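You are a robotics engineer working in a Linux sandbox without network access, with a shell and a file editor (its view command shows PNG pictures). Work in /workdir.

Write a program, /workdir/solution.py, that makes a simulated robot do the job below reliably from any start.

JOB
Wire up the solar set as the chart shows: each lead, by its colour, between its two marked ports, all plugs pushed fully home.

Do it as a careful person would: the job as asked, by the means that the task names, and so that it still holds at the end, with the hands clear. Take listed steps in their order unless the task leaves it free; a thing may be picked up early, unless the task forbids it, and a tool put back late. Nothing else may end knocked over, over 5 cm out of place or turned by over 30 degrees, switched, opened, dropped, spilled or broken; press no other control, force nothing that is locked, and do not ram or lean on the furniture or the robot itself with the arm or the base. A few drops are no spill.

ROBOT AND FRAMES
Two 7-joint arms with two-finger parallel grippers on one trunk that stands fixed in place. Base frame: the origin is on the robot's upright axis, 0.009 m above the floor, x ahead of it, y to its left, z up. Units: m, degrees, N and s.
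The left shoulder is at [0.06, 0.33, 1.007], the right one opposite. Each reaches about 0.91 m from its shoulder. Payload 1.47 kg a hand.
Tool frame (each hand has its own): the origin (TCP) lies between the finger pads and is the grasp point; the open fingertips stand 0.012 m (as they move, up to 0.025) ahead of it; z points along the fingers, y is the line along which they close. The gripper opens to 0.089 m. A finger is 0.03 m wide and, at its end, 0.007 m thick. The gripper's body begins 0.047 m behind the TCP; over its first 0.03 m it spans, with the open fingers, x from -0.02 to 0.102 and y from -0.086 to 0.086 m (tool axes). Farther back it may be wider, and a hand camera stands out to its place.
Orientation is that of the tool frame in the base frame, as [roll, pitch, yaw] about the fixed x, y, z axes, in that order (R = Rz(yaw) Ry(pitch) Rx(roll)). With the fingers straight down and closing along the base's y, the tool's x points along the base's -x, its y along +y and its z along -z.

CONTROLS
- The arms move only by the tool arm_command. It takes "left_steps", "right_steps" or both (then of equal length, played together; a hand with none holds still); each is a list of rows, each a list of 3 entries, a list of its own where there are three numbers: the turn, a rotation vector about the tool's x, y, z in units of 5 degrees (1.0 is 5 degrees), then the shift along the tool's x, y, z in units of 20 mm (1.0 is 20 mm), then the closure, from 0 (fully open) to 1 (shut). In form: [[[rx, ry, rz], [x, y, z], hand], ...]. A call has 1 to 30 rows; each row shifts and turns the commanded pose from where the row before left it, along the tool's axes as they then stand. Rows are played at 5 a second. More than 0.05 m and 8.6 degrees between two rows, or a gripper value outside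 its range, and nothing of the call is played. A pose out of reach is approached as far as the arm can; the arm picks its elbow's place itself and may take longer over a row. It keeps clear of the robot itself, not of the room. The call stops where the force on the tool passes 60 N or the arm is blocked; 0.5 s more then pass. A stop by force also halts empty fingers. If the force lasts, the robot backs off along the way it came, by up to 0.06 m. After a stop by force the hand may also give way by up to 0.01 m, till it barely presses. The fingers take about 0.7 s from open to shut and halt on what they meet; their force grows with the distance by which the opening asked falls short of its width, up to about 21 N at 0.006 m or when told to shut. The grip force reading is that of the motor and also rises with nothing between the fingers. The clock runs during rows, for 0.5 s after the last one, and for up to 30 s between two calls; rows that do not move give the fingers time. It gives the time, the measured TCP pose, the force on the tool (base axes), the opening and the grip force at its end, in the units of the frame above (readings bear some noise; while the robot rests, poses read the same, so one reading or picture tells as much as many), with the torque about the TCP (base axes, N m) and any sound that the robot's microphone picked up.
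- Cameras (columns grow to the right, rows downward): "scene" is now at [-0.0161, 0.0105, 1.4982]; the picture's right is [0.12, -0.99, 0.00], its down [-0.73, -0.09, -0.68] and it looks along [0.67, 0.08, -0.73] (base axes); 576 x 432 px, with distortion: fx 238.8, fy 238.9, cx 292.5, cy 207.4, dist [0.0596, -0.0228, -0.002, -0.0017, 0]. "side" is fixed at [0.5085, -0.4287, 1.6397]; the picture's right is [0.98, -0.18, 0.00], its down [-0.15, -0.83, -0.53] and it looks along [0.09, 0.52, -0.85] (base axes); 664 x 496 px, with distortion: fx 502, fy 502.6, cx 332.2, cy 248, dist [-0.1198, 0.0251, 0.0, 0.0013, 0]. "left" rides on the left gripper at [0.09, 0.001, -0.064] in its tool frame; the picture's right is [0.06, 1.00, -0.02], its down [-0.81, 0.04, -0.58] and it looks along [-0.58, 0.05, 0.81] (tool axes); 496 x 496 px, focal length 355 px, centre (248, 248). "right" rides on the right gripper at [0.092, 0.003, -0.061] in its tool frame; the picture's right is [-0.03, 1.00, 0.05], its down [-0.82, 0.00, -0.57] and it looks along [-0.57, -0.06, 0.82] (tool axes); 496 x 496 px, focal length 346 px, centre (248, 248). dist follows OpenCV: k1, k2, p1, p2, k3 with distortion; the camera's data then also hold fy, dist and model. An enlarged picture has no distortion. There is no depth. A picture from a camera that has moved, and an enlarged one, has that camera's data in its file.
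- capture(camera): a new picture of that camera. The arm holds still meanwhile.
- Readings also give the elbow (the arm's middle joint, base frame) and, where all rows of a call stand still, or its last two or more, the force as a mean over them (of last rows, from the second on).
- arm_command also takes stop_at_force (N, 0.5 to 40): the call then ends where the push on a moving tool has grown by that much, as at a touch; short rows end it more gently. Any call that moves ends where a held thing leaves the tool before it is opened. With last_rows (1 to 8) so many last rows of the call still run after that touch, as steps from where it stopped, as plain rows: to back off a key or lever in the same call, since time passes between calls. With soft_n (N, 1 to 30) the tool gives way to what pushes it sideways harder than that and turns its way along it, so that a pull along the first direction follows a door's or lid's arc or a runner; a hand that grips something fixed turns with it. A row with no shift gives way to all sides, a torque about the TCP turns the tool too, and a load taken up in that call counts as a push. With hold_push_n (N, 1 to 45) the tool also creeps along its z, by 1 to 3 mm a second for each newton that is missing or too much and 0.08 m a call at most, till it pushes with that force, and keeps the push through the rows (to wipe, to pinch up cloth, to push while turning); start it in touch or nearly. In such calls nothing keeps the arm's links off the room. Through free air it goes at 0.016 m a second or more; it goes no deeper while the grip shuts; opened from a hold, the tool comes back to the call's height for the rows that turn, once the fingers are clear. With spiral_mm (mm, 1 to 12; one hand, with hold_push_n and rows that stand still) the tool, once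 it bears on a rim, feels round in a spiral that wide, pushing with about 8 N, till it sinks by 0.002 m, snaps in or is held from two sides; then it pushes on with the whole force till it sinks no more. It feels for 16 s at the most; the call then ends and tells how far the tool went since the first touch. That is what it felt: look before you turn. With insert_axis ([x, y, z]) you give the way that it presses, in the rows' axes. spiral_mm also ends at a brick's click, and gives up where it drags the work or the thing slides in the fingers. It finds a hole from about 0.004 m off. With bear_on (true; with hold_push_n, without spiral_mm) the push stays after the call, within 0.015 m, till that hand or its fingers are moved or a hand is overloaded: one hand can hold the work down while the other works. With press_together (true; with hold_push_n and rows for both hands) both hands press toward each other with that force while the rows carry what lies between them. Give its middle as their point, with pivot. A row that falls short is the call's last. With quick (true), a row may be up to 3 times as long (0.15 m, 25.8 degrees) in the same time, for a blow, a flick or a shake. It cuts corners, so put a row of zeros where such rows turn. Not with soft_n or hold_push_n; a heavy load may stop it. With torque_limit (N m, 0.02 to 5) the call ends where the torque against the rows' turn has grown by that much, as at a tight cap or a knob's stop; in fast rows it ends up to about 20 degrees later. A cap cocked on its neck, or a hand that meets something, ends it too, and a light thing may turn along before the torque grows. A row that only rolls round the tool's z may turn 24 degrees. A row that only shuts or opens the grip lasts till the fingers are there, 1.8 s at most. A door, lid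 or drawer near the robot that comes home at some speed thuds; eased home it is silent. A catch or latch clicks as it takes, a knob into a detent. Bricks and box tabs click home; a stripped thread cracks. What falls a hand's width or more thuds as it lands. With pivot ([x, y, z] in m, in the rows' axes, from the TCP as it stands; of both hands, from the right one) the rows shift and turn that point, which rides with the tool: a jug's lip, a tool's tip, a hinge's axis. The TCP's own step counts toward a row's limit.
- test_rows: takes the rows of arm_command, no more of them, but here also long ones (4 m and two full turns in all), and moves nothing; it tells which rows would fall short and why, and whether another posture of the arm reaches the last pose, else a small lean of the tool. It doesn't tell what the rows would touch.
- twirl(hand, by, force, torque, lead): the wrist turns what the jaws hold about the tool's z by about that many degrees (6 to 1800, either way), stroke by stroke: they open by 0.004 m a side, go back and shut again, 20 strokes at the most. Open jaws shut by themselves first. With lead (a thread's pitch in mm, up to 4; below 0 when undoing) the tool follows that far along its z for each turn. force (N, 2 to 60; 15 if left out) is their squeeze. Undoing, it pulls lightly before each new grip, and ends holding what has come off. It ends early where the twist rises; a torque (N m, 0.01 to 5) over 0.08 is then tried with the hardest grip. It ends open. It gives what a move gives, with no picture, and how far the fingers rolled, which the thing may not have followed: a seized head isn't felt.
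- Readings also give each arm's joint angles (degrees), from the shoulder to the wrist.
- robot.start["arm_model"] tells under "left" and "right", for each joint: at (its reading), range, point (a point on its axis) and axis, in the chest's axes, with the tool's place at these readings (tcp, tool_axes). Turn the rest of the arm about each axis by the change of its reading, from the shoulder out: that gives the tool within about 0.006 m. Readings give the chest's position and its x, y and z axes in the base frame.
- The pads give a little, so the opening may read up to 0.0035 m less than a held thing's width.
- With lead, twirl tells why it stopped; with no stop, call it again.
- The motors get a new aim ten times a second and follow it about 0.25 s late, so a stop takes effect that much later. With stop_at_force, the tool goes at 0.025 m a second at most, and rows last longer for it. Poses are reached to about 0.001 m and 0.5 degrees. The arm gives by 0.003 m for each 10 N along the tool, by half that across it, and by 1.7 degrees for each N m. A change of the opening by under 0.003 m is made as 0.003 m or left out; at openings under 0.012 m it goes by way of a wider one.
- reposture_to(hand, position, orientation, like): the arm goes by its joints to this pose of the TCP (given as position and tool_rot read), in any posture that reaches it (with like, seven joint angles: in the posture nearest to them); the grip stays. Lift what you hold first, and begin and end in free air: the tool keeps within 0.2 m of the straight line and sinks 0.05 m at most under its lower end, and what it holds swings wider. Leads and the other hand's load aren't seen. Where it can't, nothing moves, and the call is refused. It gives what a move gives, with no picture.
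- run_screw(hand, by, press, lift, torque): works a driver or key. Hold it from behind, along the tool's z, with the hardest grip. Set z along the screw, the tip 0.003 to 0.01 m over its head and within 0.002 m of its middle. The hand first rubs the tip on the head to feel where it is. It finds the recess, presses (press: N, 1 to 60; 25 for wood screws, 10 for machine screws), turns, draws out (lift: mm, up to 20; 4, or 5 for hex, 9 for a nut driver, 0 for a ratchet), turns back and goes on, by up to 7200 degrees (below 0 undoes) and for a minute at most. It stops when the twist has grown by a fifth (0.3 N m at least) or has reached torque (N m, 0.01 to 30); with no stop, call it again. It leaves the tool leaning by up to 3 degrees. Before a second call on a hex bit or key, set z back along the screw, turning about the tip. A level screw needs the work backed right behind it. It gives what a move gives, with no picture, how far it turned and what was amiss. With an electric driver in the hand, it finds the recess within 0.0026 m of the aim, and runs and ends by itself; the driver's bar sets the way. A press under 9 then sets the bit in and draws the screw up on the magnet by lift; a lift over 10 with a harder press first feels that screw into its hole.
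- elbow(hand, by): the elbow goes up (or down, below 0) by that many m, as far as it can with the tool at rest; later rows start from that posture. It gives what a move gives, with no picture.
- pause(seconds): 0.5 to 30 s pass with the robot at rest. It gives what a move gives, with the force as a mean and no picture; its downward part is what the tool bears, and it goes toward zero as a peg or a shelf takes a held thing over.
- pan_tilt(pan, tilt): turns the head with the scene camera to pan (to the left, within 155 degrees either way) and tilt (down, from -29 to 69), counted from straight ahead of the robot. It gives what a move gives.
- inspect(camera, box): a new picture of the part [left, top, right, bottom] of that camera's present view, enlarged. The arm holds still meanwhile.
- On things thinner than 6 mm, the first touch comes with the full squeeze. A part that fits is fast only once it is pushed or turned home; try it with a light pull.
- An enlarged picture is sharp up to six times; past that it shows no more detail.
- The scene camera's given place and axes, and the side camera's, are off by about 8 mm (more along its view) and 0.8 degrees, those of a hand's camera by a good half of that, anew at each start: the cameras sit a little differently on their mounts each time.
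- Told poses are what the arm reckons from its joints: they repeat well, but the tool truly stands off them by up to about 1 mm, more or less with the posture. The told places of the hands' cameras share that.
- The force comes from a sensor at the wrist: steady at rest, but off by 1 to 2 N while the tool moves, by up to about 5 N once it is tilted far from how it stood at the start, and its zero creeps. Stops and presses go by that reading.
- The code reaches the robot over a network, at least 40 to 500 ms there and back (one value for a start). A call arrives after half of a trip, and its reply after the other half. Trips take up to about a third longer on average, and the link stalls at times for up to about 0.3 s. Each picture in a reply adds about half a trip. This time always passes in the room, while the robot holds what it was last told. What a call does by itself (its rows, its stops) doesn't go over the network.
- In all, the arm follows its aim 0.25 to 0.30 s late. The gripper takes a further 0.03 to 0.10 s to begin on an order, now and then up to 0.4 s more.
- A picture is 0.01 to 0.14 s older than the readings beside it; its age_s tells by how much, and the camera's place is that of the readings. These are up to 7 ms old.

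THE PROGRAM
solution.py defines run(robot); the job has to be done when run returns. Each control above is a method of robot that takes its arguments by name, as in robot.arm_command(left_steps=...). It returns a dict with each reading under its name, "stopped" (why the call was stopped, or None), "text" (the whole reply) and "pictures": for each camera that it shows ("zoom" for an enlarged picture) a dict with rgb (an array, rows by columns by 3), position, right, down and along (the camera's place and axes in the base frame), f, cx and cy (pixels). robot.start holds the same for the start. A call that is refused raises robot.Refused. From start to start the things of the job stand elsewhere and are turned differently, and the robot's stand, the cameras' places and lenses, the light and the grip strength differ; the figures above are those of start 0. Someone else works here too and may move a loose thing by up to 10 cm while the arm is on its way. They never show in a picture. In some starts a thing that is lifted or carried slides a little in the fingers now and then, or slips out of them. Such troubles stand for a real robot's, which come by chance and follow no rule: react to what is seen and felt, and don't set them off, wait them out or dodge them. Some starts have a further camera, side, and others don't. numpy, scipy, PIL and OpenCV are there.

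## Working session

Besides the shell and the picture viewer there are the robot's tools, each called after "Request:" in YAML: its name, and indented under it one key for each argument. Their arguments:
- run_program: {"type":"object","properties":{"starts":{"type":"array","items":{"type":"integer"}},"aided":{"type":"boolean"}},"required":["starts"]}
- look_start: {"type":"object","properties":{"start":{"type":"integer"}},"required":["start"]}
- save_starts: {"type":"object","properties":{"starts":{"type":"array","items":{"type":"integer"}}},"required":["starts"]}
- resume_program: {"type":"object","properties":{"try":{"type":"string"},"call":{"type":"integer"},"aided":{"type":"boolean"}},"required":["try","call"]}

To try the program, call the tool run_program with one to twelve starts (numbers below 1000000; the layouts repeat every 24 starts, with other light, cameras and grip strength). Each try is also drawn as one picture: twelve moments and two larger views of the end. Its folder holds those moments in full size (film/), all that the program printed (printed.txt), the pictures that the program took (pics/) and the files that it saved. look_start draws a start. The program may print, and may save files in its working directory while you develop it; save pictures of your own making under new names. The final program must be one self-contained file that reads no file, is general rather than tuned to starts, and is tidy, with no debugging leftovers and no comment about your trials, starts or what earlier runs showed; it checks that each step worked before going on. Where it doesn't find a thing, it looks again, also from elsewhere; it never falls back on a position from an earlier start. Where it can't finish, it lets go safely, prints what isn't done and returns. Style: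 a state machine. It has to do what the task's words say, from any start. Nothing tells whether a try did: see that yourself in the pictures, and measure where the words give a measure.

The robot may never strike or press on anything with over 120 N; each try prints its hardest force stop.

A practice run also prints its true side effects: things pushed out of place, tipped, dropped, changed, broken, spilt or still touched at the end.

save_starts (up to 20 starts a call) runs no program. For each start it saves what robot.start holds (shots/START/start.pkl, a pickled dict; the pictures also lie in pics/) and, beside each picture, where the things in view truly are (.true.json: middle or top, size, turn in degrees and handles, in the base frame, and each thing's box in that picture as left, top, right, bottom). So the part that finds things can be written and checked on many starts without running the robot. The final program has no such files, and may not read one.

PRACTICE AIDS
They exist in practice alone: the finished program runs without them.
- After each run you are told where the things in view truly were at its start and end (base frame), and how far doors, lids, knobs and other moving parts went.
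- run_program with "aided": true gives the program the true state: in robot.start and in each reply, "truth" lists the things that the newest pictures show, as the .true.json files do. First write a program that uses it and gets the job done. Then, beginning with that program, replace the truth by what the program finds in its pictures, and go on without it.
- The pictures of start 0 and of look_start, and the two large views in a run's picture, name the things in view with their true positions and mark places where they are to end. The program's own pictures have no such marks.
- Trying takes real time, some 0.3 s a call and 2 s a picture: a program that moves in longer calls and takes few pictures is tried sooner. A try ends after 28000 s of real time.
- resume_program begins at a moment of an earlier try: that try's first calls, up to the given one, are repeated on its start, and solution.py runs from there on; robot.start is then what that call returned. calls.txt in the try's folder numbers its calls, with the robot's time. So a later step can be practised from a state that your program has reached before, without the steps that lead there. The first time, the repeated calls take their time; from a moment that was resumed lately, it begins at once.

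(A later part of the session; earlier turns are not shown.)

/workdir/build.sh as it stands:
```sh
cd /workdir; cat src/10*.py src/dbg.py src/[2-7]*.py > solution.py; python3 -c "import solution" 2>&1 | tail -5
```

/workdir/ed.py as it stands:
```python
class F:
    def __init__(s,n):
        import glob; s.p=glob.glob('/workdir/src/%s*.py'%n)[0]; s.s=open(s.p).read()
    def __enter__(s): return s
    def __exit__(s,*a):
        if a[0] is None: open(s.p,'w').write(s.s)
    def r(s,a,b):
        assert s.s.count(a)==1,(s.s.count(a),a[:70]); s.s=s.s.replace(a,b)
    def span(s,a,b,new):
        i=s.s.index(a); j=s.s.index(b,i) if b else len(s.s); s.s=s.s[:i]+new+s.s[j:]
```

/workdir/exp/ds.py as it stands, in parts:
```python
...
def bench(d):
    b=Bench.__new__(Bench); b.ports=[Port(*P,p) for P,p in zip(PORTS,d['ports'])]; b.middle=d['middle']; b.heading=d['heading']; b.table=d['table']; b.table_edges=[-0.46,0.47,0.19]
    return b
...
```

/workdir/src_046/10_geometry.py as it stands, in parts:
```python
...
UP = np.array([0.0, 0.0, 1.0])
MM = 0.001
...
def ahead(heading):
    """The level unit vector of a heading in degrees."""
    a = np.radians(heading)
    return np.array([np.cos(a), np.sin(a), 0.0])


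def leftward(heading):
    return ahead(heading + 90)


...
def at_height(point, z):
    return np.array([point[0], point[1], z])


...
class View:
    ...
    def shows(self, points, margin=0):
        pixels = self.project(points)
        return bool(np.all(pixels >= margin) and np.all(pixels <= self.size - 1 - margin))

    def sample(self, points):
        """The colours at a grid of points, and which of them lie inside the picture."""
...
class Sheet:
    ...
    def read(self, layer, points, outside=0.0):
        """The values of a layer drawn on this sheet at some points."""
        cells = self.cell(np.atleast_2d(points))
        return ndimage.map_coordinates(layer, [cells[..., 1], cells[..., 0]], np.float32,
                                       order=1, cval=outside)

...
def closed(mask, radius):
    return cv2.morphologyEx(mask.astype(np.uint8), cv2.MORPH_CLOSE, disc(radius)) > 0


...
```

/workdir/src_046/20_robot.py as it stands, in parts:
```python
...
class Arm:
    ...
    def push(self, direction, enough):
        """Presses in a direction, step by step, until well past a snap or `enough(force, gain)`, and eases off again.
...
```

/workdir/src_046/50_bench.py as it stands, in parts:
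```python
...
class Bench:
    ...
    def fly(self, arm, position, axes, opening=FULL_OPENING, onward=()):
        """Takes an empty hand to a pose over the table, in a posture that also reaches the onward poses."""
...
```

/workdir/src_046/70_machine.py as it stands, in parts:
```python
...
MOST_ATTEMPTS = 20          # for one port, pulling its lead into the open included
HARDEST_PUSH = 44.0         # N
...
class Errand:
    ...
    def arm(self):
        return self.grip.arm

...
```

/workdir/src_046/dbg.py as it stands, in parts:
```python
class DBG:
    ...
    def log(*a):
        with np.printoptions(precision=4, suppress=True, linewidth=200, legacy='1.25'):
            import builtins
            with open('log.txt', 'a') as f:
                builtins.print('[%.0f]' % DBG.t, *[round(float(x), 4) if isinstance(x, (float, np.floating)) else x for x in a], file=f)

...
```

```bash
cd /workdir && python3 - <<'E'
from ed import F
with F('70') as f:
    f.r("HARDEST_PUSH = 44.0         # N\n","FIRM_PUSH = 30.0            # N, on a plug that is held by its sides and would slip under more\nHARDEST_PUSH = 44.0         # N, with the toes behind its body\n")
    f.r("return force > (25 if depth > tip + 3 * MM else HARDEST_PUSH)       # that deep, the toes meet the face","return force > (25 if depth > tip + 3 * MM else FIRM_PUSH)      # that deep, the toes meet the face")
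    f.r('''            travel = errand.gap + (6 if errand.presses else 3) * MM
            arm.push(inward, lambda force, gain: force > HARDEST_PUSH or (arm.position - start) @ inward > travel)
''','''            most, beyond = (HARDEST_PUSH, 6 * MM) if errand.presses else (FIRM_PUSH, 3 * MM)
            arm.push(inward, lambda force, _: force > most or (arm.position - start) @ inward > errand.gap + beyond)
''')
E
cat > final.sh <<'E'
# builds the file without debugging lines
cd /workdir; cat src/[1-7]*.py | grep -v '# DBG$' > ${1:-solution.py}; python3 -m py_compile ${1:-solution.py} && grep -c DBG ${1:-solution.py}; awk 'length>120{print FILENAME": "FNR": "length}' ${1:-solution.py}
E
sh final.sh /tmp/final.py; cat src/10_geometry.py src/30_row.py
```

```text
0
/tmp/final.py: 865: 127
/tmp/final.py: 907: 123
/tmp/final.py: 1935: 121
/tmp/final.py: 2353: 124
"""Wires up the solar set: reads the chart, finds the ports, then plugs in each lead."""
import contextlib
import functools
import itertools
import re
from dataclasses import dataclass, field

import cv2
import numpy as np
from PIL import Image, ImageDraw, ImageFont
from scipy import ndimage
from scipy.optimize import least_squares, linear_sum_assignment, minimize
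from scipy.signal import fftconvolve
from scipy.sparse import csgraph
from scipy.spatial.transform import Rotation

UP = np.array([0.0, 0.0, 1.0])
MM = 0.001


class Setback(Exception):
    """A step did not work; the state machine recovers and tries another way."""


# ---------------------------------------------------------------- geometry

def unit(v):
    return np.asarray(v, float) / np.linalg.norm(v)


def ahead(heading):
    """The level unit vector of a heading in degrees."""
    a = np.radians(heading)
    return np.array([np.cos(a), np.sin(a), 0.0])


def leftward(heading):
    return ahead(heading + 90)


def heading_of(v):
    return float(np.degrees(np.arctan2(v[1], v[0])))


def wrap(angle):
    return (angle + 180) % 360 - 180


def at_height(point, z):
    return np.array([point[0], point[1], z])


def level_distance(a, b):
    return float(np.hypot(a[0] - b[0], a[1] - b[1]))


def tool_axes(heading, tilt, roll=0.0):
    """Tool axes with the fingers leaning from straight down toward the heading, camera on top."""
    lean = Rotation.from_euler('ZXY', [heading, roll, -tilt], degrees=True).as_matrix()
    return lean @ np.diag([1.0, -1.0, -1.0])


def turn_between(a, b):
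    """The rotation vector in degrees, in the axes a, that turns the axes a into the axes b."""
    return Rotation.from_matrix(a.T @ b).as_rotvec(degrees=True)


def floats(values):
    return [float(v) for v in values]


def meeting_point(rays):
    """The point nearest to all rays, each given as (origin, unit direction)."""
    across = [np.eye(3) - np.outer(d, d) for _, d in rays]
    return np.linalg.solve(sum(across), sum(m @ o for m, (o, _) in zip(across, rays)))


class View:
    """A picture with its camera. `fix` is a shift and turn of the camera in its own axes."""

    def __init__(self, picture, fix=None):
        self.rgb = np.asarray(picture['rgb'])
        self.told_origin = np.asarray(picture['position'], float)
        told = np.array([picture['right'], picture['down'], picture['along']], float).T
        self.told_axes = Rotation.from_matrix(told).as_matrix()
        self.focal = np.array([picture['f'], picture.get('fy', picture['f'])], float)
        self.centre = np.array([picture['cx'], picture['cy']], float) - 0.5
        self.dist = np.asarray(picture['dist'], float) if picture.get('dist') is not None else None
        self.size = np.array(self.rgb.shape[1::-1])
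        self.correct(np.zeros(6) if fix is None else fix)

    def correct(self, fix):
        self.origin = self.told_origin + self.told_axes @ fix[:3]
        self.axes = self.told_axes @ Rotation.from_rotvec(fix[3:]).as_matrix()
        return self

    def project(self, points):
        c = (np.asarray(points, float) - self.origin) @ self.axes
        depth = np.maximum(c[..., 2], 1e-4)
        x, y = c[..., 0] / depth, c[..., 1] / depth
        if self.dist is not None:
            k1, k2, p1, p2, k3 = self.dist
            r = np.minimum(x * x + y * y, 3.0)
            gain = 1 + k1 * r + k2 * r ** 2 + k3 * r ** 3
            x, y = (x * gain + 2 * p1 * x * y + p2 * (r + 2 * x * x),
                    y * gain + 2 * p2 * x * y + p1 * (r + 2 * y * y))
        return np.stack([x, y], -1) * self.focal + self.centre

    def ray(self, pixel):
        xy = (np.asarray(pixel, float) - self.centre) / self.focal
        if self.dist is not None:
            xy = cv2.undistortPoints(xy.reshape(1, 1, 2), np.eye(3), self.dist).ravel()
        return self.origin, unit(self.axes @ np.append(xy, 1.0))

    def on_plane(self, pixel, point, normal=UP):
        origin, direction = self.ray(pixel)
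        return origin + direction * ((point - origin) @ normal) / (direction @ normal)

    def shows(self, points, margin=0):
        pixels = self.project(points)
        return bool(np.all(pixels >= margin) and np.all(pixels <= self.size - 1 - margin))

    def sample(self, points):
        """The colours at a grid of points, and which of them lie inside the picture."""
        pixels = self.project(points).astype(np.float32)
        row, col = pixels.shape[0] // 2, pixels.shape[1] // 2
        stride = min(np.linalg.norm(pixels[row, col] - pixels[row, col - 1]),
                     np.linalg.norm(pixels[row, col] - pixels[row - 1, col]))
        source = self.rgb.astype(np.float32)
        if 1.3 < stride < 20:
            source = cv2.GaussianBlur(source, (0, 0), 0.4 * float(stride))
        colours = cv2.remap(source, pixels, None, cv2.INTER_LINEAR, borderMode=cv2.BORDER_REPLICATE)
        return colours, np.all((pixels >= 0) & (pixels <= self.size - 1), -1)


class Sheet:
    """A flat grid of points in the room, onto which pictures are redrawn true to scale."""

    def __init__(self, middle, right, down, width, height, step):
        self.right, self.down, self.step = right, down, step
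        self.shape = (int(height / step) | 1, int(width / step) | 1)
        self.corner = middle - (right * (self.shape[1] // 2) + down * (self.shape[0] // 2)) * step
        rows, cols = np.indices(self.shape)
        self.points = self.point(cols[..., None], rows[..., None])

    def point(self, col, row):
        return self.corner + (self.right * col + self.down * row) * self.step

    def cell(self, points):
        """Column and row of points."""
        offset = (np.asarray(points) - self.corner) / self.step
        return np.stack([offset @ self.right, offset @ self.down], -1)

    def read(self, layer, points, outside=0.0):
        """The values of a layer drawn on this sheet at some points."""
        cells = self.cell(np.atleast_2d(points))
        return ndimage.map_coordinates(layer, [cells[..., 1], cells[..., 0]], np.float32,
                                       order=1, cval=outside)

    def stroke(self, points, width):
        """A layer with a line of that width through the points."""
        return cv2.polylines(np.zeros(self.shape, np.float32), [np.int32(np.round(self.cell(points)))], False, 1.0,
                             int(round(width / self.step)))

    def draw(self, views):
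        """A mosaic of the views, and where any of them shows the sheet."""
        total = np.zeros(self.shape + (3,), np.float32)
        weights = np.zeros(self.shape, np.float32)
        for view in views:
            colours, inside = view.sample(self.points)
            pixels = view.project(self.points)
            border = np.minimum(pixels, view.size - 1 - pixels).min(-1)
            weight = (inside * (np.clip(border, 0, 30) + 0.1)).astype(np.float32)
            total += colours * weight[..., None]
            weights += weight
        seen = weights > 0
        image = total / np.maximum(weights, 1e-6)[..., None]
        if seen.any():
            image[~seen] = np.median(image[seen], 0)
        return image, seen


def disc(radius):
    size = 2 * int(round(radius)) + 1
    return cv2.getStructuringElement(cv2.MORPH_ELLIPSE, (size, size))


def opened(mask, radius):
    return cv2.morphologyEx(mask.astype(np.uint8), cv2.MORPH_OPEN, disc(radius)) > 0


def closed(mask, radius):
    return cv2.morphologyEx(mask.astype(np.uint8), cv2.MORPH_CLOSE, disc(radius)) > 0


def grown(mask, radius):
    return cv2.dilate(mask.astype(np.uint8), disc(radius)) > 0


def peaks(score, spacing, floor, count):
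    """The highest local maxima of a score map as (value, column, row)."""
    rows, cols = np.nonzero((score == ndimage.maximum_filter(score, spacing)) & (score > floor))
    return sorted(zip(score[rows, cols], cols, rows), reverse=True)[:count]


def hue_and_saturation(rgb, white):
    hsv = cv2.cvtColor(((rgb + 2.0) / (white + 2.0)).astype(np.float32), cv2.COLOR_RGB2HSV)
    return hsv[..., 0], hsv[..., 1]


# ---------------------------------------------------------------- finding the devices

WORK_HEIGHT = 0.78      # first guess for aiming the cameras; every real height is measured


def colour_blobs(view, hues):
    """Middles, at working height, of the solid patches of a range of hues."""
    smooth = cv2.GaussianBlur(view.rgb.astype(np.float32), (0, 0), 1.0)
    bright = smooth[smooth.sum(-1) > np.percentile(smooth.sum(-1), 70)]
    hue, saturation = hue_and_saturation(smooth, np.median(bright, 0))
    mask = opened((hue > hues[0]) & (hue < hues[1]) & (saturation > hues[2]) & (smooth.max(-1) > 25), 2)
    _, _, stats, middles = cv2.connectedComponentsWithStats(mask.astype(np.uint8))
    blobs = []
    for stat, middle in zip(stats[1:], middles[1:]):
        if view.ray(middle)[1][2] < -0.3:
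            point = view.on_plane(middle, UP * (WORK_HEIGHT + 0.015))
            area = stat[cv2.CC_STAT_AREA] * ((point - view.origin) @ view.axes[:, 2] / view.focal[0]) ** 2
            if 0.0008 < area < 0.03:
                blobs.append((point, area))
    return blobs


def guess_rows(view):
    """Likely (middle, heading) of the row of devices, from the controller, radio and lantern."""
    blues, yellows, greens = (colour_blobs(view, hues) for hues in
                              ((185, 265, 0.45), (20, 72, 0.5), (100, 185, 0.3)))
    guesses = []
    for partners, others, gap, other_gap in ((yellows, greens, 0.375, 0.475), (greens, yellows, 0.475, 0.375)):
        for (blue, blue_area), (partner, area) in itertools.product(blues, partners):
            heading = heading_of(blue - partner) - 90
            middle = blue - leftward(heading) * 0.21 - ahead(heading) * 0.02
            third = blue - leftward(heading) * other_gap
            misfit = (abs(level_distance(blue, partner) - gap) / 0.03
                      + min([level_distance(other, third) / 0.03 for other, _ in others] + [3])
                      + abs(np.log(blue_area / 0.012)) + abs(np.log(area / 0.006)))
            if misfit < 8 and abs(wrap(heading - heading_of(middle))) < 50:
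                guesses.append((misfit, at_height(middle, WORK_HEIGHT), heading))
    return [guess[1:] for guess in sorted(guesses, key=lambda guess: guess[0])][:2]
```

```bash
cd /workdir && cat src/32_ports.py
```

```text
# Half width and half height of each kind of opening.
OPENINGS = {'round': (3.0 * MM, 3.0 * MM), 'usb_a': (6.4 * MM, 2.6 * MM), 'usb_c': (4.6 * MM, 1.6 * MM)}
# Device, marking and kind of every port of the set.
PORTS = [('SOLAR PANEL', 'OUT', 'round'), ('CHARGE CONTROLLER', 'SOLAR', 'round'),
         ('CHARGE CONTROLLER', 'BATTERY', 'round'), ('HOUSE BATTERY', 'CHARGE', 'round'),
         ('HOUSE BATTERY', 'FAN', 'round'), ('HOUSE BATTERY', 'LAMP', 'round'),
         ('HOUSE BATTERY', 'USB', 'usb_a'), ('WEATHER RADIO', 'POWER', 'usb_c'),
         ('CAMP LANTERN', 'POWER', 'round'), ('CABIN FAN', 'POWER', 'round')]
COLOURS = ('yellow', 'red', 'blue', 'green', 'black')
# The likely errors of a hand's camera (shift and turn) and of the arm's seven joints.
ARM_DOUBT = np.array([4 * MM, 4 * MM, 7 * MM] + [0.008] * 3 + [0.002] * 7)


@dataclass(eq=False)
class Port:
    device: str
    label: str
    kind: str
    point: np.ndarray
    colour: str = ''
    filled: bool = False                         # a plug is in it
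    snapped: bool = False                        # it has been heard to snap
    home: bool = False                           # and has been seen to be fully in
    attempts: int = 0
    missed_by: list = field(default_factory=list)  # the arm, for each time that a plug did not find it
    springy: bool = False                        # its plug has sprung out of fingers that eased their grip
    plug_length: float = 0.0                     # of the body of the plug that is in it
    plugged_by: Arm = None
    sighting: tuple = ()                         # view and pixel in which the head saw it
    as_seen_by: dict = field(default_factory=dict)  # its place as each arm has measured it

    def __str__(self):
        return f'{self.device} {self.label}'

    def place_for(self, arm):
        """Where an arm that has measured the port has to aim for it."""
        return arm.as_told(self.as_seen_by[arm])


def word_pattern(ink):
    """A word's ink, cropped to its bounds and brought to one size, as a unit vector."""
    rows, cols = np.nonzero(ink > 0.45 * ink.max())
    if len(rows) < 12:
        return np.zeros(96 * 16)
    crop = ink[rows.min():rows.max() + 1, cols.min():cols.max() + 1].astype(np.float32)
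    pattern = cv2.GaussianBlur(cv2.resize(crop, (96, 16), interpolation=cv2.INTER_AREA), (0, 0), 1.6, sigmaY=1.0)
    pattern -= pattern.mean()
    return pattern.ravel() / (np.linalg.norm(pattern) + 1e-9)


def likeness(ink, word):
    """How well some ink, from 0 to 1, reads as a word."""
    page = Image.new('L', (700, 70))
    ImageDraw.Draw(page).text((8, 8), word, 255, ImageFont.load_default(44), stroke_width=1)
    return float(word_pattern(ink) @ word_pattern(np.asarray(page)))


def opening_outline(kind, margin, count=16):
    """Points (right, down) on the outline of an opening, widened by a margin."""
    angles = np.arange(count) * 2 * np.pi / count
    outline = np.stack([np.cos(angles), np.sin(angles)], 1)
    if kind != 'round':
        outline /= np.abs(outline).max(1, keepdims=True)
    return outline * (np.array(OPENINGS[kind]) + margin)


def opening_score(image, step, kind):
    """High where a dark opening of this kind has a lighter rim and a plain face around it."""
    light = cv2.GaussianBlur(np.log(image.mean(-1) + 12), (0, 0), 0.25 * MM / step)

    def on_outline(layer, margin):
        return np.array([cv2.warpAffine(layer, np.float32([[1, 0, -x], [0, 1, -y]]), layer.shape[::-1],
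                                        borderMode=cv2.BORDER_REPLICATE)
                         for x, y in opening_outline(kind, margin) / step])

    inside = np.maximum(np.sort(on_outline(light, -1.1 * MM), 0)[-4], light)
    rim = np.maximum(np.maximum(on_outline(light, 0.1 * MM), on_outline(light, 0.45 * MM)), on_outline(light, 0.8 * MM))
    face = on_outline(light, 3.0 * MM)
    return np.sort(rim, 0)[2] - inside - 2 * face.std(0)


def find_openings(views, middle, heading, height):
    """Likely openings in the upright plane of the faces, as (score, point, kind)."""
    sheet = Sheet(middle, -leftward(heading), -UP, 1.0, height, 0.6 * MM)
    image, seen = sheet.draw(views)
    scores = np.array([opening_score(image, sheet.step, kind) * seen for kind in OPENINGS])
    return [(value, sheet.point(col, row), list(OPENINGS)[scores[:, row, col].argmax()])
            for value, col, row in peaks(scores.max(0), 25, 0.03, 30)]


def line_of_openings(openings, eye, height):
    """Middle and heading of the level line at this height that holds most of the openings."""
    points = np.array([eye + (p - eye) * (height - eye[2]) / (p[2] - eye[2]) for _, p, _ in openings])
    best = np.zeros(len(points), bool)
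    for a, b in itertools.combinations(points, 2):
        if level_distance(a, b) > 0.2:
            near = np.abs((points - a) @ np.cross(unit(b - a), UP)) < 4 * MM
            best = near if near.sum() > best.sum() else best
    if best.sum() < 6:
        raise Setback('no row of ports in view')
    return fit_row(points[best])


def fit_row(points):
    """Middle of a row of ports, and the heading in which plugs go into them."""
    points = np.array(points)
    middle = points.mean(0)
    along = np.append(np.linalg.svd((points - middle)[:, :2])[2][0], 0.0)
    inward = np.cross(along, UP)
    spread = (points - middle) @ along
    return middle + along * (spread.min() + spread.max()) / 2, heading_of(inward * np.sign(inward @ middle))


def face_likeness(colour, device):
    """How well the colour of a face, against that of the whole row, suits a device."""
    red, green, blue = np.log(colour)
    if device == 'CAMP LANTERN':
        return float(np.clip((green - red) / 0.4, 0, 1))
    if device == 'WEATHER RADIO':
        return float(red - blue > 0.5)
    if device == 'CHARGE CONTROLLER':
        return float(blue - red > 0.5)
    neutral = np.ptp([red, green, blue]) < 0.5
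    return float(neutral and (green > 0.05) == (device == 'CABIN FAN'))


def marking_over(views, point, heading):
    """The ink of the marking over an opening, and the colour of the face there."""
    marking = Sheet(point + UP * 19.5 * MM, -leftward(heading), -UP, 46 * MM, 15 * MM, 0.4 * MM).draw(views)[0]
    light = marking.mean(-1)
    ink = max((cv2.morphologyEx(light, way, disc(5)) for way in (cv2.MORPH_TOPHAT, cv2.MORPH_BLACKHAT)),
              key=lambda layer: np.sum(layer * np.abs(light - np.median(light))))
    return ink, np.median(marking, (0, 1))


def name_ports(views, middle, heading):
    """All ports of the set, told apart by their markings, their shape and their device's colour."""
    middle, heading = line_of_openings(find_openings(views, middle, heading, 0.24), views[0].origin, middle[2])
    openings = find_openings(views, middle, heading, 0.03)
    if len(openings) < len(PORTS):
        raise Setback('not all ports are in view')
    right = -leftward(heading)
    usual = np.median(Sheet(middle - UP * 0.08, right, -UP, 0.7, 0.06, 4 * MM).draw(views)[0], (0, 1))
    fits = np.zeros((len(openings), len(PORTS)))
    for i, (value, point, kind) in enumerate(openings):
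        ink, face = marking_over(views, point, heading)
        for j, (device, label, wanted) in enumerate(PORTS):
            fits[i, j] = (likeness(ink, label) + 0.3 * (kind == wanted) + min(value, 0.15)
                          + 0.3 * face_likeness((face + 5) / (usual + 5), device))
    ports = []
    for j, i in zip(*linear_sum_assignment(fits.T, maximize=True)):
        DBG.log('port', PORTS[j], openings[i][0], (openings[i][1] - middle) @ right, (openings[i][1] - middle)[2], fits[i, j], np.sort(fits[i])[-2])  # DBG
        if fits[i, j] < 0.85:
            raise Setback(f'the port {PORTS[j][1]} was not made out')
        point = openings[i][1]
        view = min(views, key=lambda v: np.abs(v.project(point) / v.size - 0.5).max())
        ports.append(Port(*PORTS[j], point, sighting=(view, view.project(point))))
    return ports


def sight_port(view, port, guess, heading, doubt):
    """The pixel of the port's middle in a close view, sought within `doubt` of a guess, or None."""
    right = -leftward(heading)
    sheet = Sheet(guess, right, -UP, 2 * doubt + 24 * MM, 3 * doubt + 16 * MM, 0.3 * MM)
    image, seen = sheet.draw([view])
    light = cv2.GaussianBlur(np.log(image.mean(-1) + 12), (0, 0), 1.5)
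    detail = np.abs(light - cv2.GaussianBlur(light, (0, 0), 4))
    around = np.vstack([opening_outline(port.kind, margin * MM, 32) for margin in range(3, 9)]) @ [right, -UP]
    found = []
    for value, col, row in peaks(opening_score(image, sheet.step, port.kind) * seen, 41, 0.08, 6):
        point = sheet.point(col, row)
        clutter = sheet.read(detail, point + around).mean()   # tells a letter O from an opening
        DBG.cands.append((port.label, value, clutter, *((point - guess) @ np.array([right, UP]).T)))  # DBG
        if clutter < 0.015 + 0.02 * value:
            marked = likeness(marking_over([view], point, heading)[0], port.label) - 0.5 if doubt > 0.015 else 0
            found.append((min(value, 0.5) + 2 * marked - 5 * clutter, point))
    value, point = max(found, key=lambda item: item[0], default=(0, None))
    if value < 0.05:
        return None
    close = Sheet(point, right, -UP, *(2 * np.array(OPENINGS[port.kind]) + 6 * MM), 0.08 * MM)
    image, seen = close.draw([view])
    if not seen.all():
        return None
    slopes = np.gradient(cv2.GaussianBlur(image.mean(-1), (0, 0), 2))
    symmetry = -sum(fftconvolve(slope, slope) for slope in slopes)
    row, col = np.unravel_index(symmetry.argmax(), symmetry.shape)
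    return view.project(close.point(col / 2, row / 2))


def sight_miss(view, pixel, point, fix):
    """By how many metres a camera with this fix sees the point beside the pixel."""
    view.correct(fix)
    return (view.project(point) - pixel) / view.focal * np.linalg.norm(point - view.origin)


def adjust_arm(kinematics, sightings):
    """The errors of an arm and its camera, and the ports' places, that best explain all (port, view, pixel, angles)."""
    ports = list(dict.fromkeys(port for port, *_ in sightings))
    guesses, count = np.array([port.point for port in ports]), len(ARM_DOUBT)
    levers = [kinematics.levers(angles, port.point) for port, *_, angles in sightings]

    def places(values):
        return dict(zip(ports, guesses + values[count:].reshape(-1, 3)))

    def misses(values):
        place = places(values)
        return np.array([sight_miss(view, pixel, place[port] - values[6:count] @ lever, values[:6])
                         for (port, view, pixel, _), lever in zip(sightings, levers)])

    def misfit(values):
        return np.concatenate([misses(values).ravel() / (0.2 * MM), values[:count] / ARM_DOUBT, values[count:] / 0.05])

    rough = least_squares(misfit, np.zeros(count + guesses.size), x_scale=MM, max_nfev=8).x
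    fit = least_squares(misfit, rough, x_scale=MM, loss='soft_l1', f_scale=2, max_nfev=20).x
    return fit[:count], places(fit), np.linalg.norm(misses(fit), axis=1)


# ---------------------------------------------------------------- reading the chart

def chart_boxes(view):
    """Corners (clockwise from top left) of the chart's framed boxes, in rows of two."""
    light = cv2.resize(view.rgb.mean(-1).astype(np.float32), None, fx=2, fy=2, interpolation=cv2.INTER_CUBIC)
    light = cv2.GaussianBlur(light, (0, 0), 1.0)
    paper = cv2.blur(cv2.morphologyEx(light, cv2.MORPH_CLOSE, disc(7)), (9, 9))
    for share in (0.85, 0.9, 0.8, 0.93):
        boxes = []
        count, labels, stats, _ = cv2.connectedComponentsWithStats(np.uint8(light > share * paper), connectivity=4)
        for label in range(1, count):
            if 0.003 < stats[label, cv2.CC_STAT_AREA] / light.size < 0.05:
                points = np.argwhere(labels == label)[:, ::-1].astype(np.float32)
                hull = cv2.convexHull(points)
                corners = points[[np.argmax(points @ way) for way in ((-1, -1), (1, -1), (1, 1), (-1, 1))]]
                width, height = np.linalg.norm(corners[[1, 3]] - corners[0], axis=1)
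                if cv2.contourArea(corners) > 0.88 * cv2.contourArea(hull) and 2 * height < width < 5 * height:
                    boxes.append(corners / 2 - 0.25)
        if len(boxes) == 2 * len(COLOURS):
            boxes.sort(key=lambda box: box[:, 0].mean())
            return list(zip(*(sorted(column, key=lambda box: box[:, 1].mean())
                              for column in (boxes[:len(COLOURS)], boxes[len(COLOURS):]))))
    raise Setback('the chart was not made out')


def chart_ink(view, corners):
    """The ink inside four corners of the chart, redrawn upright."""
    warp = cv2.getPerspectiveTransform(np.float32(corners), np.float32([[0, 0], [239, 0], [239, 79], [0, 79]]))
    light = cv2.warpPerspective(view.rgb.max(-1).astype(np.float32), warp, (240, 80), flags=cv2.INTER_CUBIC)
    return np.clip(1 - light / np.percentile(light, 75), 0, 1)


def read_chart(view, ports):
    """Gives each port the colour of the lead that the chart shows for it."""
    port_fits, colour_fits = [], []
    for left, right in chart_boxes(view):
        for box in (left, right):
            ink = chart_ink(view, box)[4:-2, 3:-3]
            split = 24 + int(np.argmin(ink[24:40].sum(1)))
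            port_fits.append([likeness(ink[:split], port.device) + likeness(ink[split:], port.label) for port in ports])
        lift = (left[1] - left[2]) * 0.1
        ink = chart_ink(view, np.array([left[1], right[0], right[3], left[2]]) + lift)[:, 36:-36]
        split = 38 + int(np.argmin(ink[38:56].sum(1)))
        colour_fits.append([likeness(ink[:split], colour.upper()) for colour in COLOURS])
    port_fits, colour_fits = np.array(port_fits), np.array(colour_fits)
    boxes, named = linear_sum_assignment(port_fits, maximize=True)
    rows, colours = linear_sum_assignment(colour_fits, maximize=True)
    DBG.log('chart', named, colours, (port_fits[boxes, named]).round(2), (port_fits[boxes, named] - np.sort(port_fits, 1)[:, -2]).round(2), colour_fits[rows, colours].round(2), np.sort(colour_fits, 1)[:, -2].round(2))  # DBG
    if port_fits[boxes, named].min() < 0.6 or colour_fits[rows, colours].min() < 0.4:
        raise Setback('the chart was not legible')
    for box, index in zip(boxes, named):
        ports[index].colour = COLOURS[colours[box // 2]]
```

```bash
cd /workdir && python3 - <<'E'
from ed import F
with F('40') as f:
    f.r('''    black = np.maximum(matt, glossy | ndimage.binary_fill_holes(matt > 0.5) & closed(matt > 0.5, 3 * MM / step) & (matt < 0.5))
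''','''    glints = ndimage.binary_fill_holes(matt > 0.5) & closed(matt > 0.5, 3 * MM / step) & (matt < 0.5)
    black = np.maximum(matt, glossy | glints)
''')
    f.r('''            cell = np.int32(np.round(((leftward(skew) * left - ahead(skew) * corner)[:2] + outward * corner) / sheet.step))
            score = score + np.roll(np.tensordot(outward, fall, 1), -cell, (1, 0))
''','''            offset = (leftward(skew) * left - ahead(skew) * corner)[:2] + outward * corner
            score = score + np.roll(np.tensordot(outward, fall, 1), -np.int32(np.round(offset / sheet.step)), (1, 0))
''')
with F('70') as f:
    f.r('''        bench, arm = self.bench, grip.arm
        if not bench.fly(arm, grip.position + UP * 0.05, grip.axes, grip.opening, [(grip.position, grip.axes)] + onward):
''','''        bench, arm, way = self.bench, grip.arm, [(grip.position, grip.axes)] + onward
        if not bench.fly(arm, grip.position + UP * 0.05, grip.axes, grip.opening, way):
''')
    f.r('''            way = [(at_height(arm.aim, position[2] + 0.025), arm.aim_axes), (position + UP * 0.012, axes), (position, axes)]
''','''            lifted = at_height(arm.aim, position[2] + 0.025)
            way = [(lifted, arm.aim_axes), (position + UP * 0.012, axes), (position, axes)]
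''')
    f.span('''            except (Setback, self.bench.robot.Refused)''','''    # ------------------------------------------------------------ looking and choosing''','''            except (Setback, ValueError, LookupError, self.bench.robot.Refused) as setback:
                DBG.log('SETBACK', setback, '' if isinstance(setback, Setback) else 'BUG ' + __import__('traceback').format_exc())  # DBG
                state = self.state_after(setback) if state != self.finish else None

    def state_after(self, setback):
        """A failed errand is wound up; a view of the table that makes no sense is taken anew."""
        if self.errand:
            return self.recover
        self.further_looks += 1
        if self.view and self.further_looks < MOST_LOOKS:
            return self.survey
        print(f'Giving up: {setback}.')
        return self.finish

''')
    f.r('''FIRM_PUSH = 30.0''','''MOST_LOOKS = 8              # for leads that the usual view of the table shows no way to take
FIRM_PUSH = 30.0''')
    f.r('''        if self.further_looks < 8 and any(not port.filled and port.attempts < MOST_ATTEMPTS for port in bench.ports):
''','''        hopeful = any(not port.filled and port.attempts < MOST_ATTEMPTS for port in bench.ports)
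        if hopeful and self.further_looks < MOST_LOOKS:
''')
    f.r('''        for port in self.bench.ports:
            if not port.home:
                print(f'Not done: the {port.colour} lead is not home in {port}.')
''','''        """Tells what is left undone and takes both hands clear."""
        undone = [str(port) for port in self.bench.ports if not port.home]
        if undone or not self.bench.ports:
            print('Not done: no plug is home in', ', '.join(undone) or 'any port')
''')
E
sh final.sh /tmp/final.py; cat > exp/unused.py <<'E'
import ast,sys,collections
src=open(sys.argv[1]).read(); T=ast.parse(src)
loads=collections.Counter(); 
for n in ast.walk(T):
    if isinstance(n,ast.Name) and isinstance(n.ctx,ast.Load): loads[n.id]+=1
    if isinstance(n,ast.Attribute) and isinstance(n.ctx,ast.Load): loads['.'+n.attr]+=1
for n in ast.walk(T):
    if isinstance(n,(ast.Import,ast.ImportFrom)):
        for a in n.names:
            if not loads[a.asname or a.name]: print('import',a.name)
    if isinstance(n,(ast.FunctionDef,ast.ClassDef)) and not loads[n.name] and not loads['.'+n.name] and not n.name.startswith('__'): print('def',n.name)
    if isinstance(n,ast.Attribute) and isinstance(n.ctx,ast.Store) and not loads['.'+n.attr]: print('attr',n.attr,n.lineno)
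    if isinstance(n,ast.AnnAssign) and not loads['.'+n.target.id]: print('field',n.target.id)
    if isinstance(n,ast.FunctionDef):
        L={m.id for m in ast.walk(n) if isinstance(m,ast.Name) and isinstance(m.ctx,ast.Load)}
        S={m.id for m in ast.walk(n) if isinstance(m,ast.Name) and isinstance(m.ctx,ast.Store)}|{a.arg for a in n.args.args}
        u=S-L-{'_','self'}
        if u: print('local',n.name,u)
for n in T.body:
    if isinstance(n,ast.Assign):
        for t in n.targets:
            if not loads[t.id]: print('const',t.id)
import builtins
defined={m.id for m in ast.walk(T) if isinstance(m,ast.Name) and isinstance(m.ctx,ast.Store)}|{m.name for m in ast.walk(T) if isinstance(m,(ast.FunctionDef,ast.ClassDef,ast.ExceptHandler))}|{m.arg for m in ast.walk(T) if isinstance(m,ast.arg)}|{a.asname or a.name for m in ast.walk(T) if isinstance(m,(ast.Import,ast.ImportFrom)) for a in m.names}|set(dir(builtins))
print('undefined',[k for k in loads if loads[k] and k[0]!='.' and k not in defined])
lines=src.split('\n')
for n in T.body:
    if isinstance(n,(ast.FunctionDef,ast.ClassDef)):
        l=min([n.lineno]+[d.lineno for d in n.decorator_list])-1
        if not(lines[l-1]=='' and (lines[l-2]=='' and lines[l-3]!='' or lines[l-2].startswith('# --'))): print('blank',n.name)
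        e=n.end_lineno
        if e+2<len(lines) and not(lines[e]==lines[e+1]=='' and lines[e+2]!=''): print('blank after',n.name)
E
python3 exp/unused.py /tmp/final.py; wc /tmp/final.py
```

```text
0
import minimize
def shows
undefined []
blank after read_chart
blank after TopView
blank after Bench
  2397  15315 128257 /tmp/final.py
```

```bash
cd /workdir && python3 - <<'E'
from ed import F
with F('10') as f:
    f.r(", linear_sum_assignment, minimize",", linear_sum_assignment")
    f.span("    def shows(self","    def sample(self","")
    f.r('''"""Wires up the solar set: reads the chart, finds the ports, then plugs in each lead."""''','''"""Wires up the solar set: finds the ports, reads the chart, then plugs in each lead and sees that it is home.

The state machine is the class Wiring at the end; what comes before it sees, plans and moves for it.
"""''')
with F('32') as f:
    f.span("    filled: bool = False ","\n    def __str__",'''    filled: bool = False                            # a plug is in it
    snapped: bool = False                           # it has been heard to snap
    home: bool = False                              # and has been seen to be fully in
    attempts: int = 0
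    missed_by: list = field(default_factory=list)   # the arm, for each time that a plug did not find it
    springy: bool = False                           # its plug has sprung out of fingers that eased their grip
    plug_length: float = 0.0                        # of the body of the plug that is in it
    plugged_by: Arm = None
    sighting: tuple = ()                            # view and pixel in which the head saw it
    as_seen_by: dict = field(default_factory=dict)  # its place as each arm has measured it
''')
import glob
for p in sorted(glob.glob('src/[2-7]*.py')):
    s=open(p).read().strip('\n'); open(p,'w').write('\n\n'+s+'\n')
p='src/10_geometry.py'; s=open(p).read().strip('\n'); open(p,'w').write(s+'\n')
E
sh final.sh /tmp/final.py; python3 exp/unused.py /tmp/final.py; grep -n "home = \|\.home" /tmp/final.py; grep -n "outside" /tmp/final.py; sh build.sh
```

```text
0
undefined []
2256:        port.home = port.home or snapped
2271:        port.home = seen and port.snapped and gap < widest
2272:        if port.home and (snapped or errand.presses > 1):
2275:        if port.home or not port.filled:
2311:        self.checked -= {near for near in self.checked if near.home and level_distance(near.point, port.point) < 0.12}
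2387:        undone = [str(port) for port in self.bench.ports if not port.home]
153:    def read(self, layer, points, outside=0.0):
157:                                       order=1, cval=outside)
220:    """Points on the outside of the fingers, gripper, camera and wrist, in tool axes."""
```

```bash
cd /workdir && python3 - <<'E'
from ed import F
with F('10') as f:
    f.r("def read(self, layer, points, outside=0.0):","def read(self, layer, points):")
    f.r(''', np.float32,
                                       order=1, cval=outside)''',", np.float32, order=1)")
E
sh final.sh /tmp/final.py; sh build.sh
```

```text
0
```

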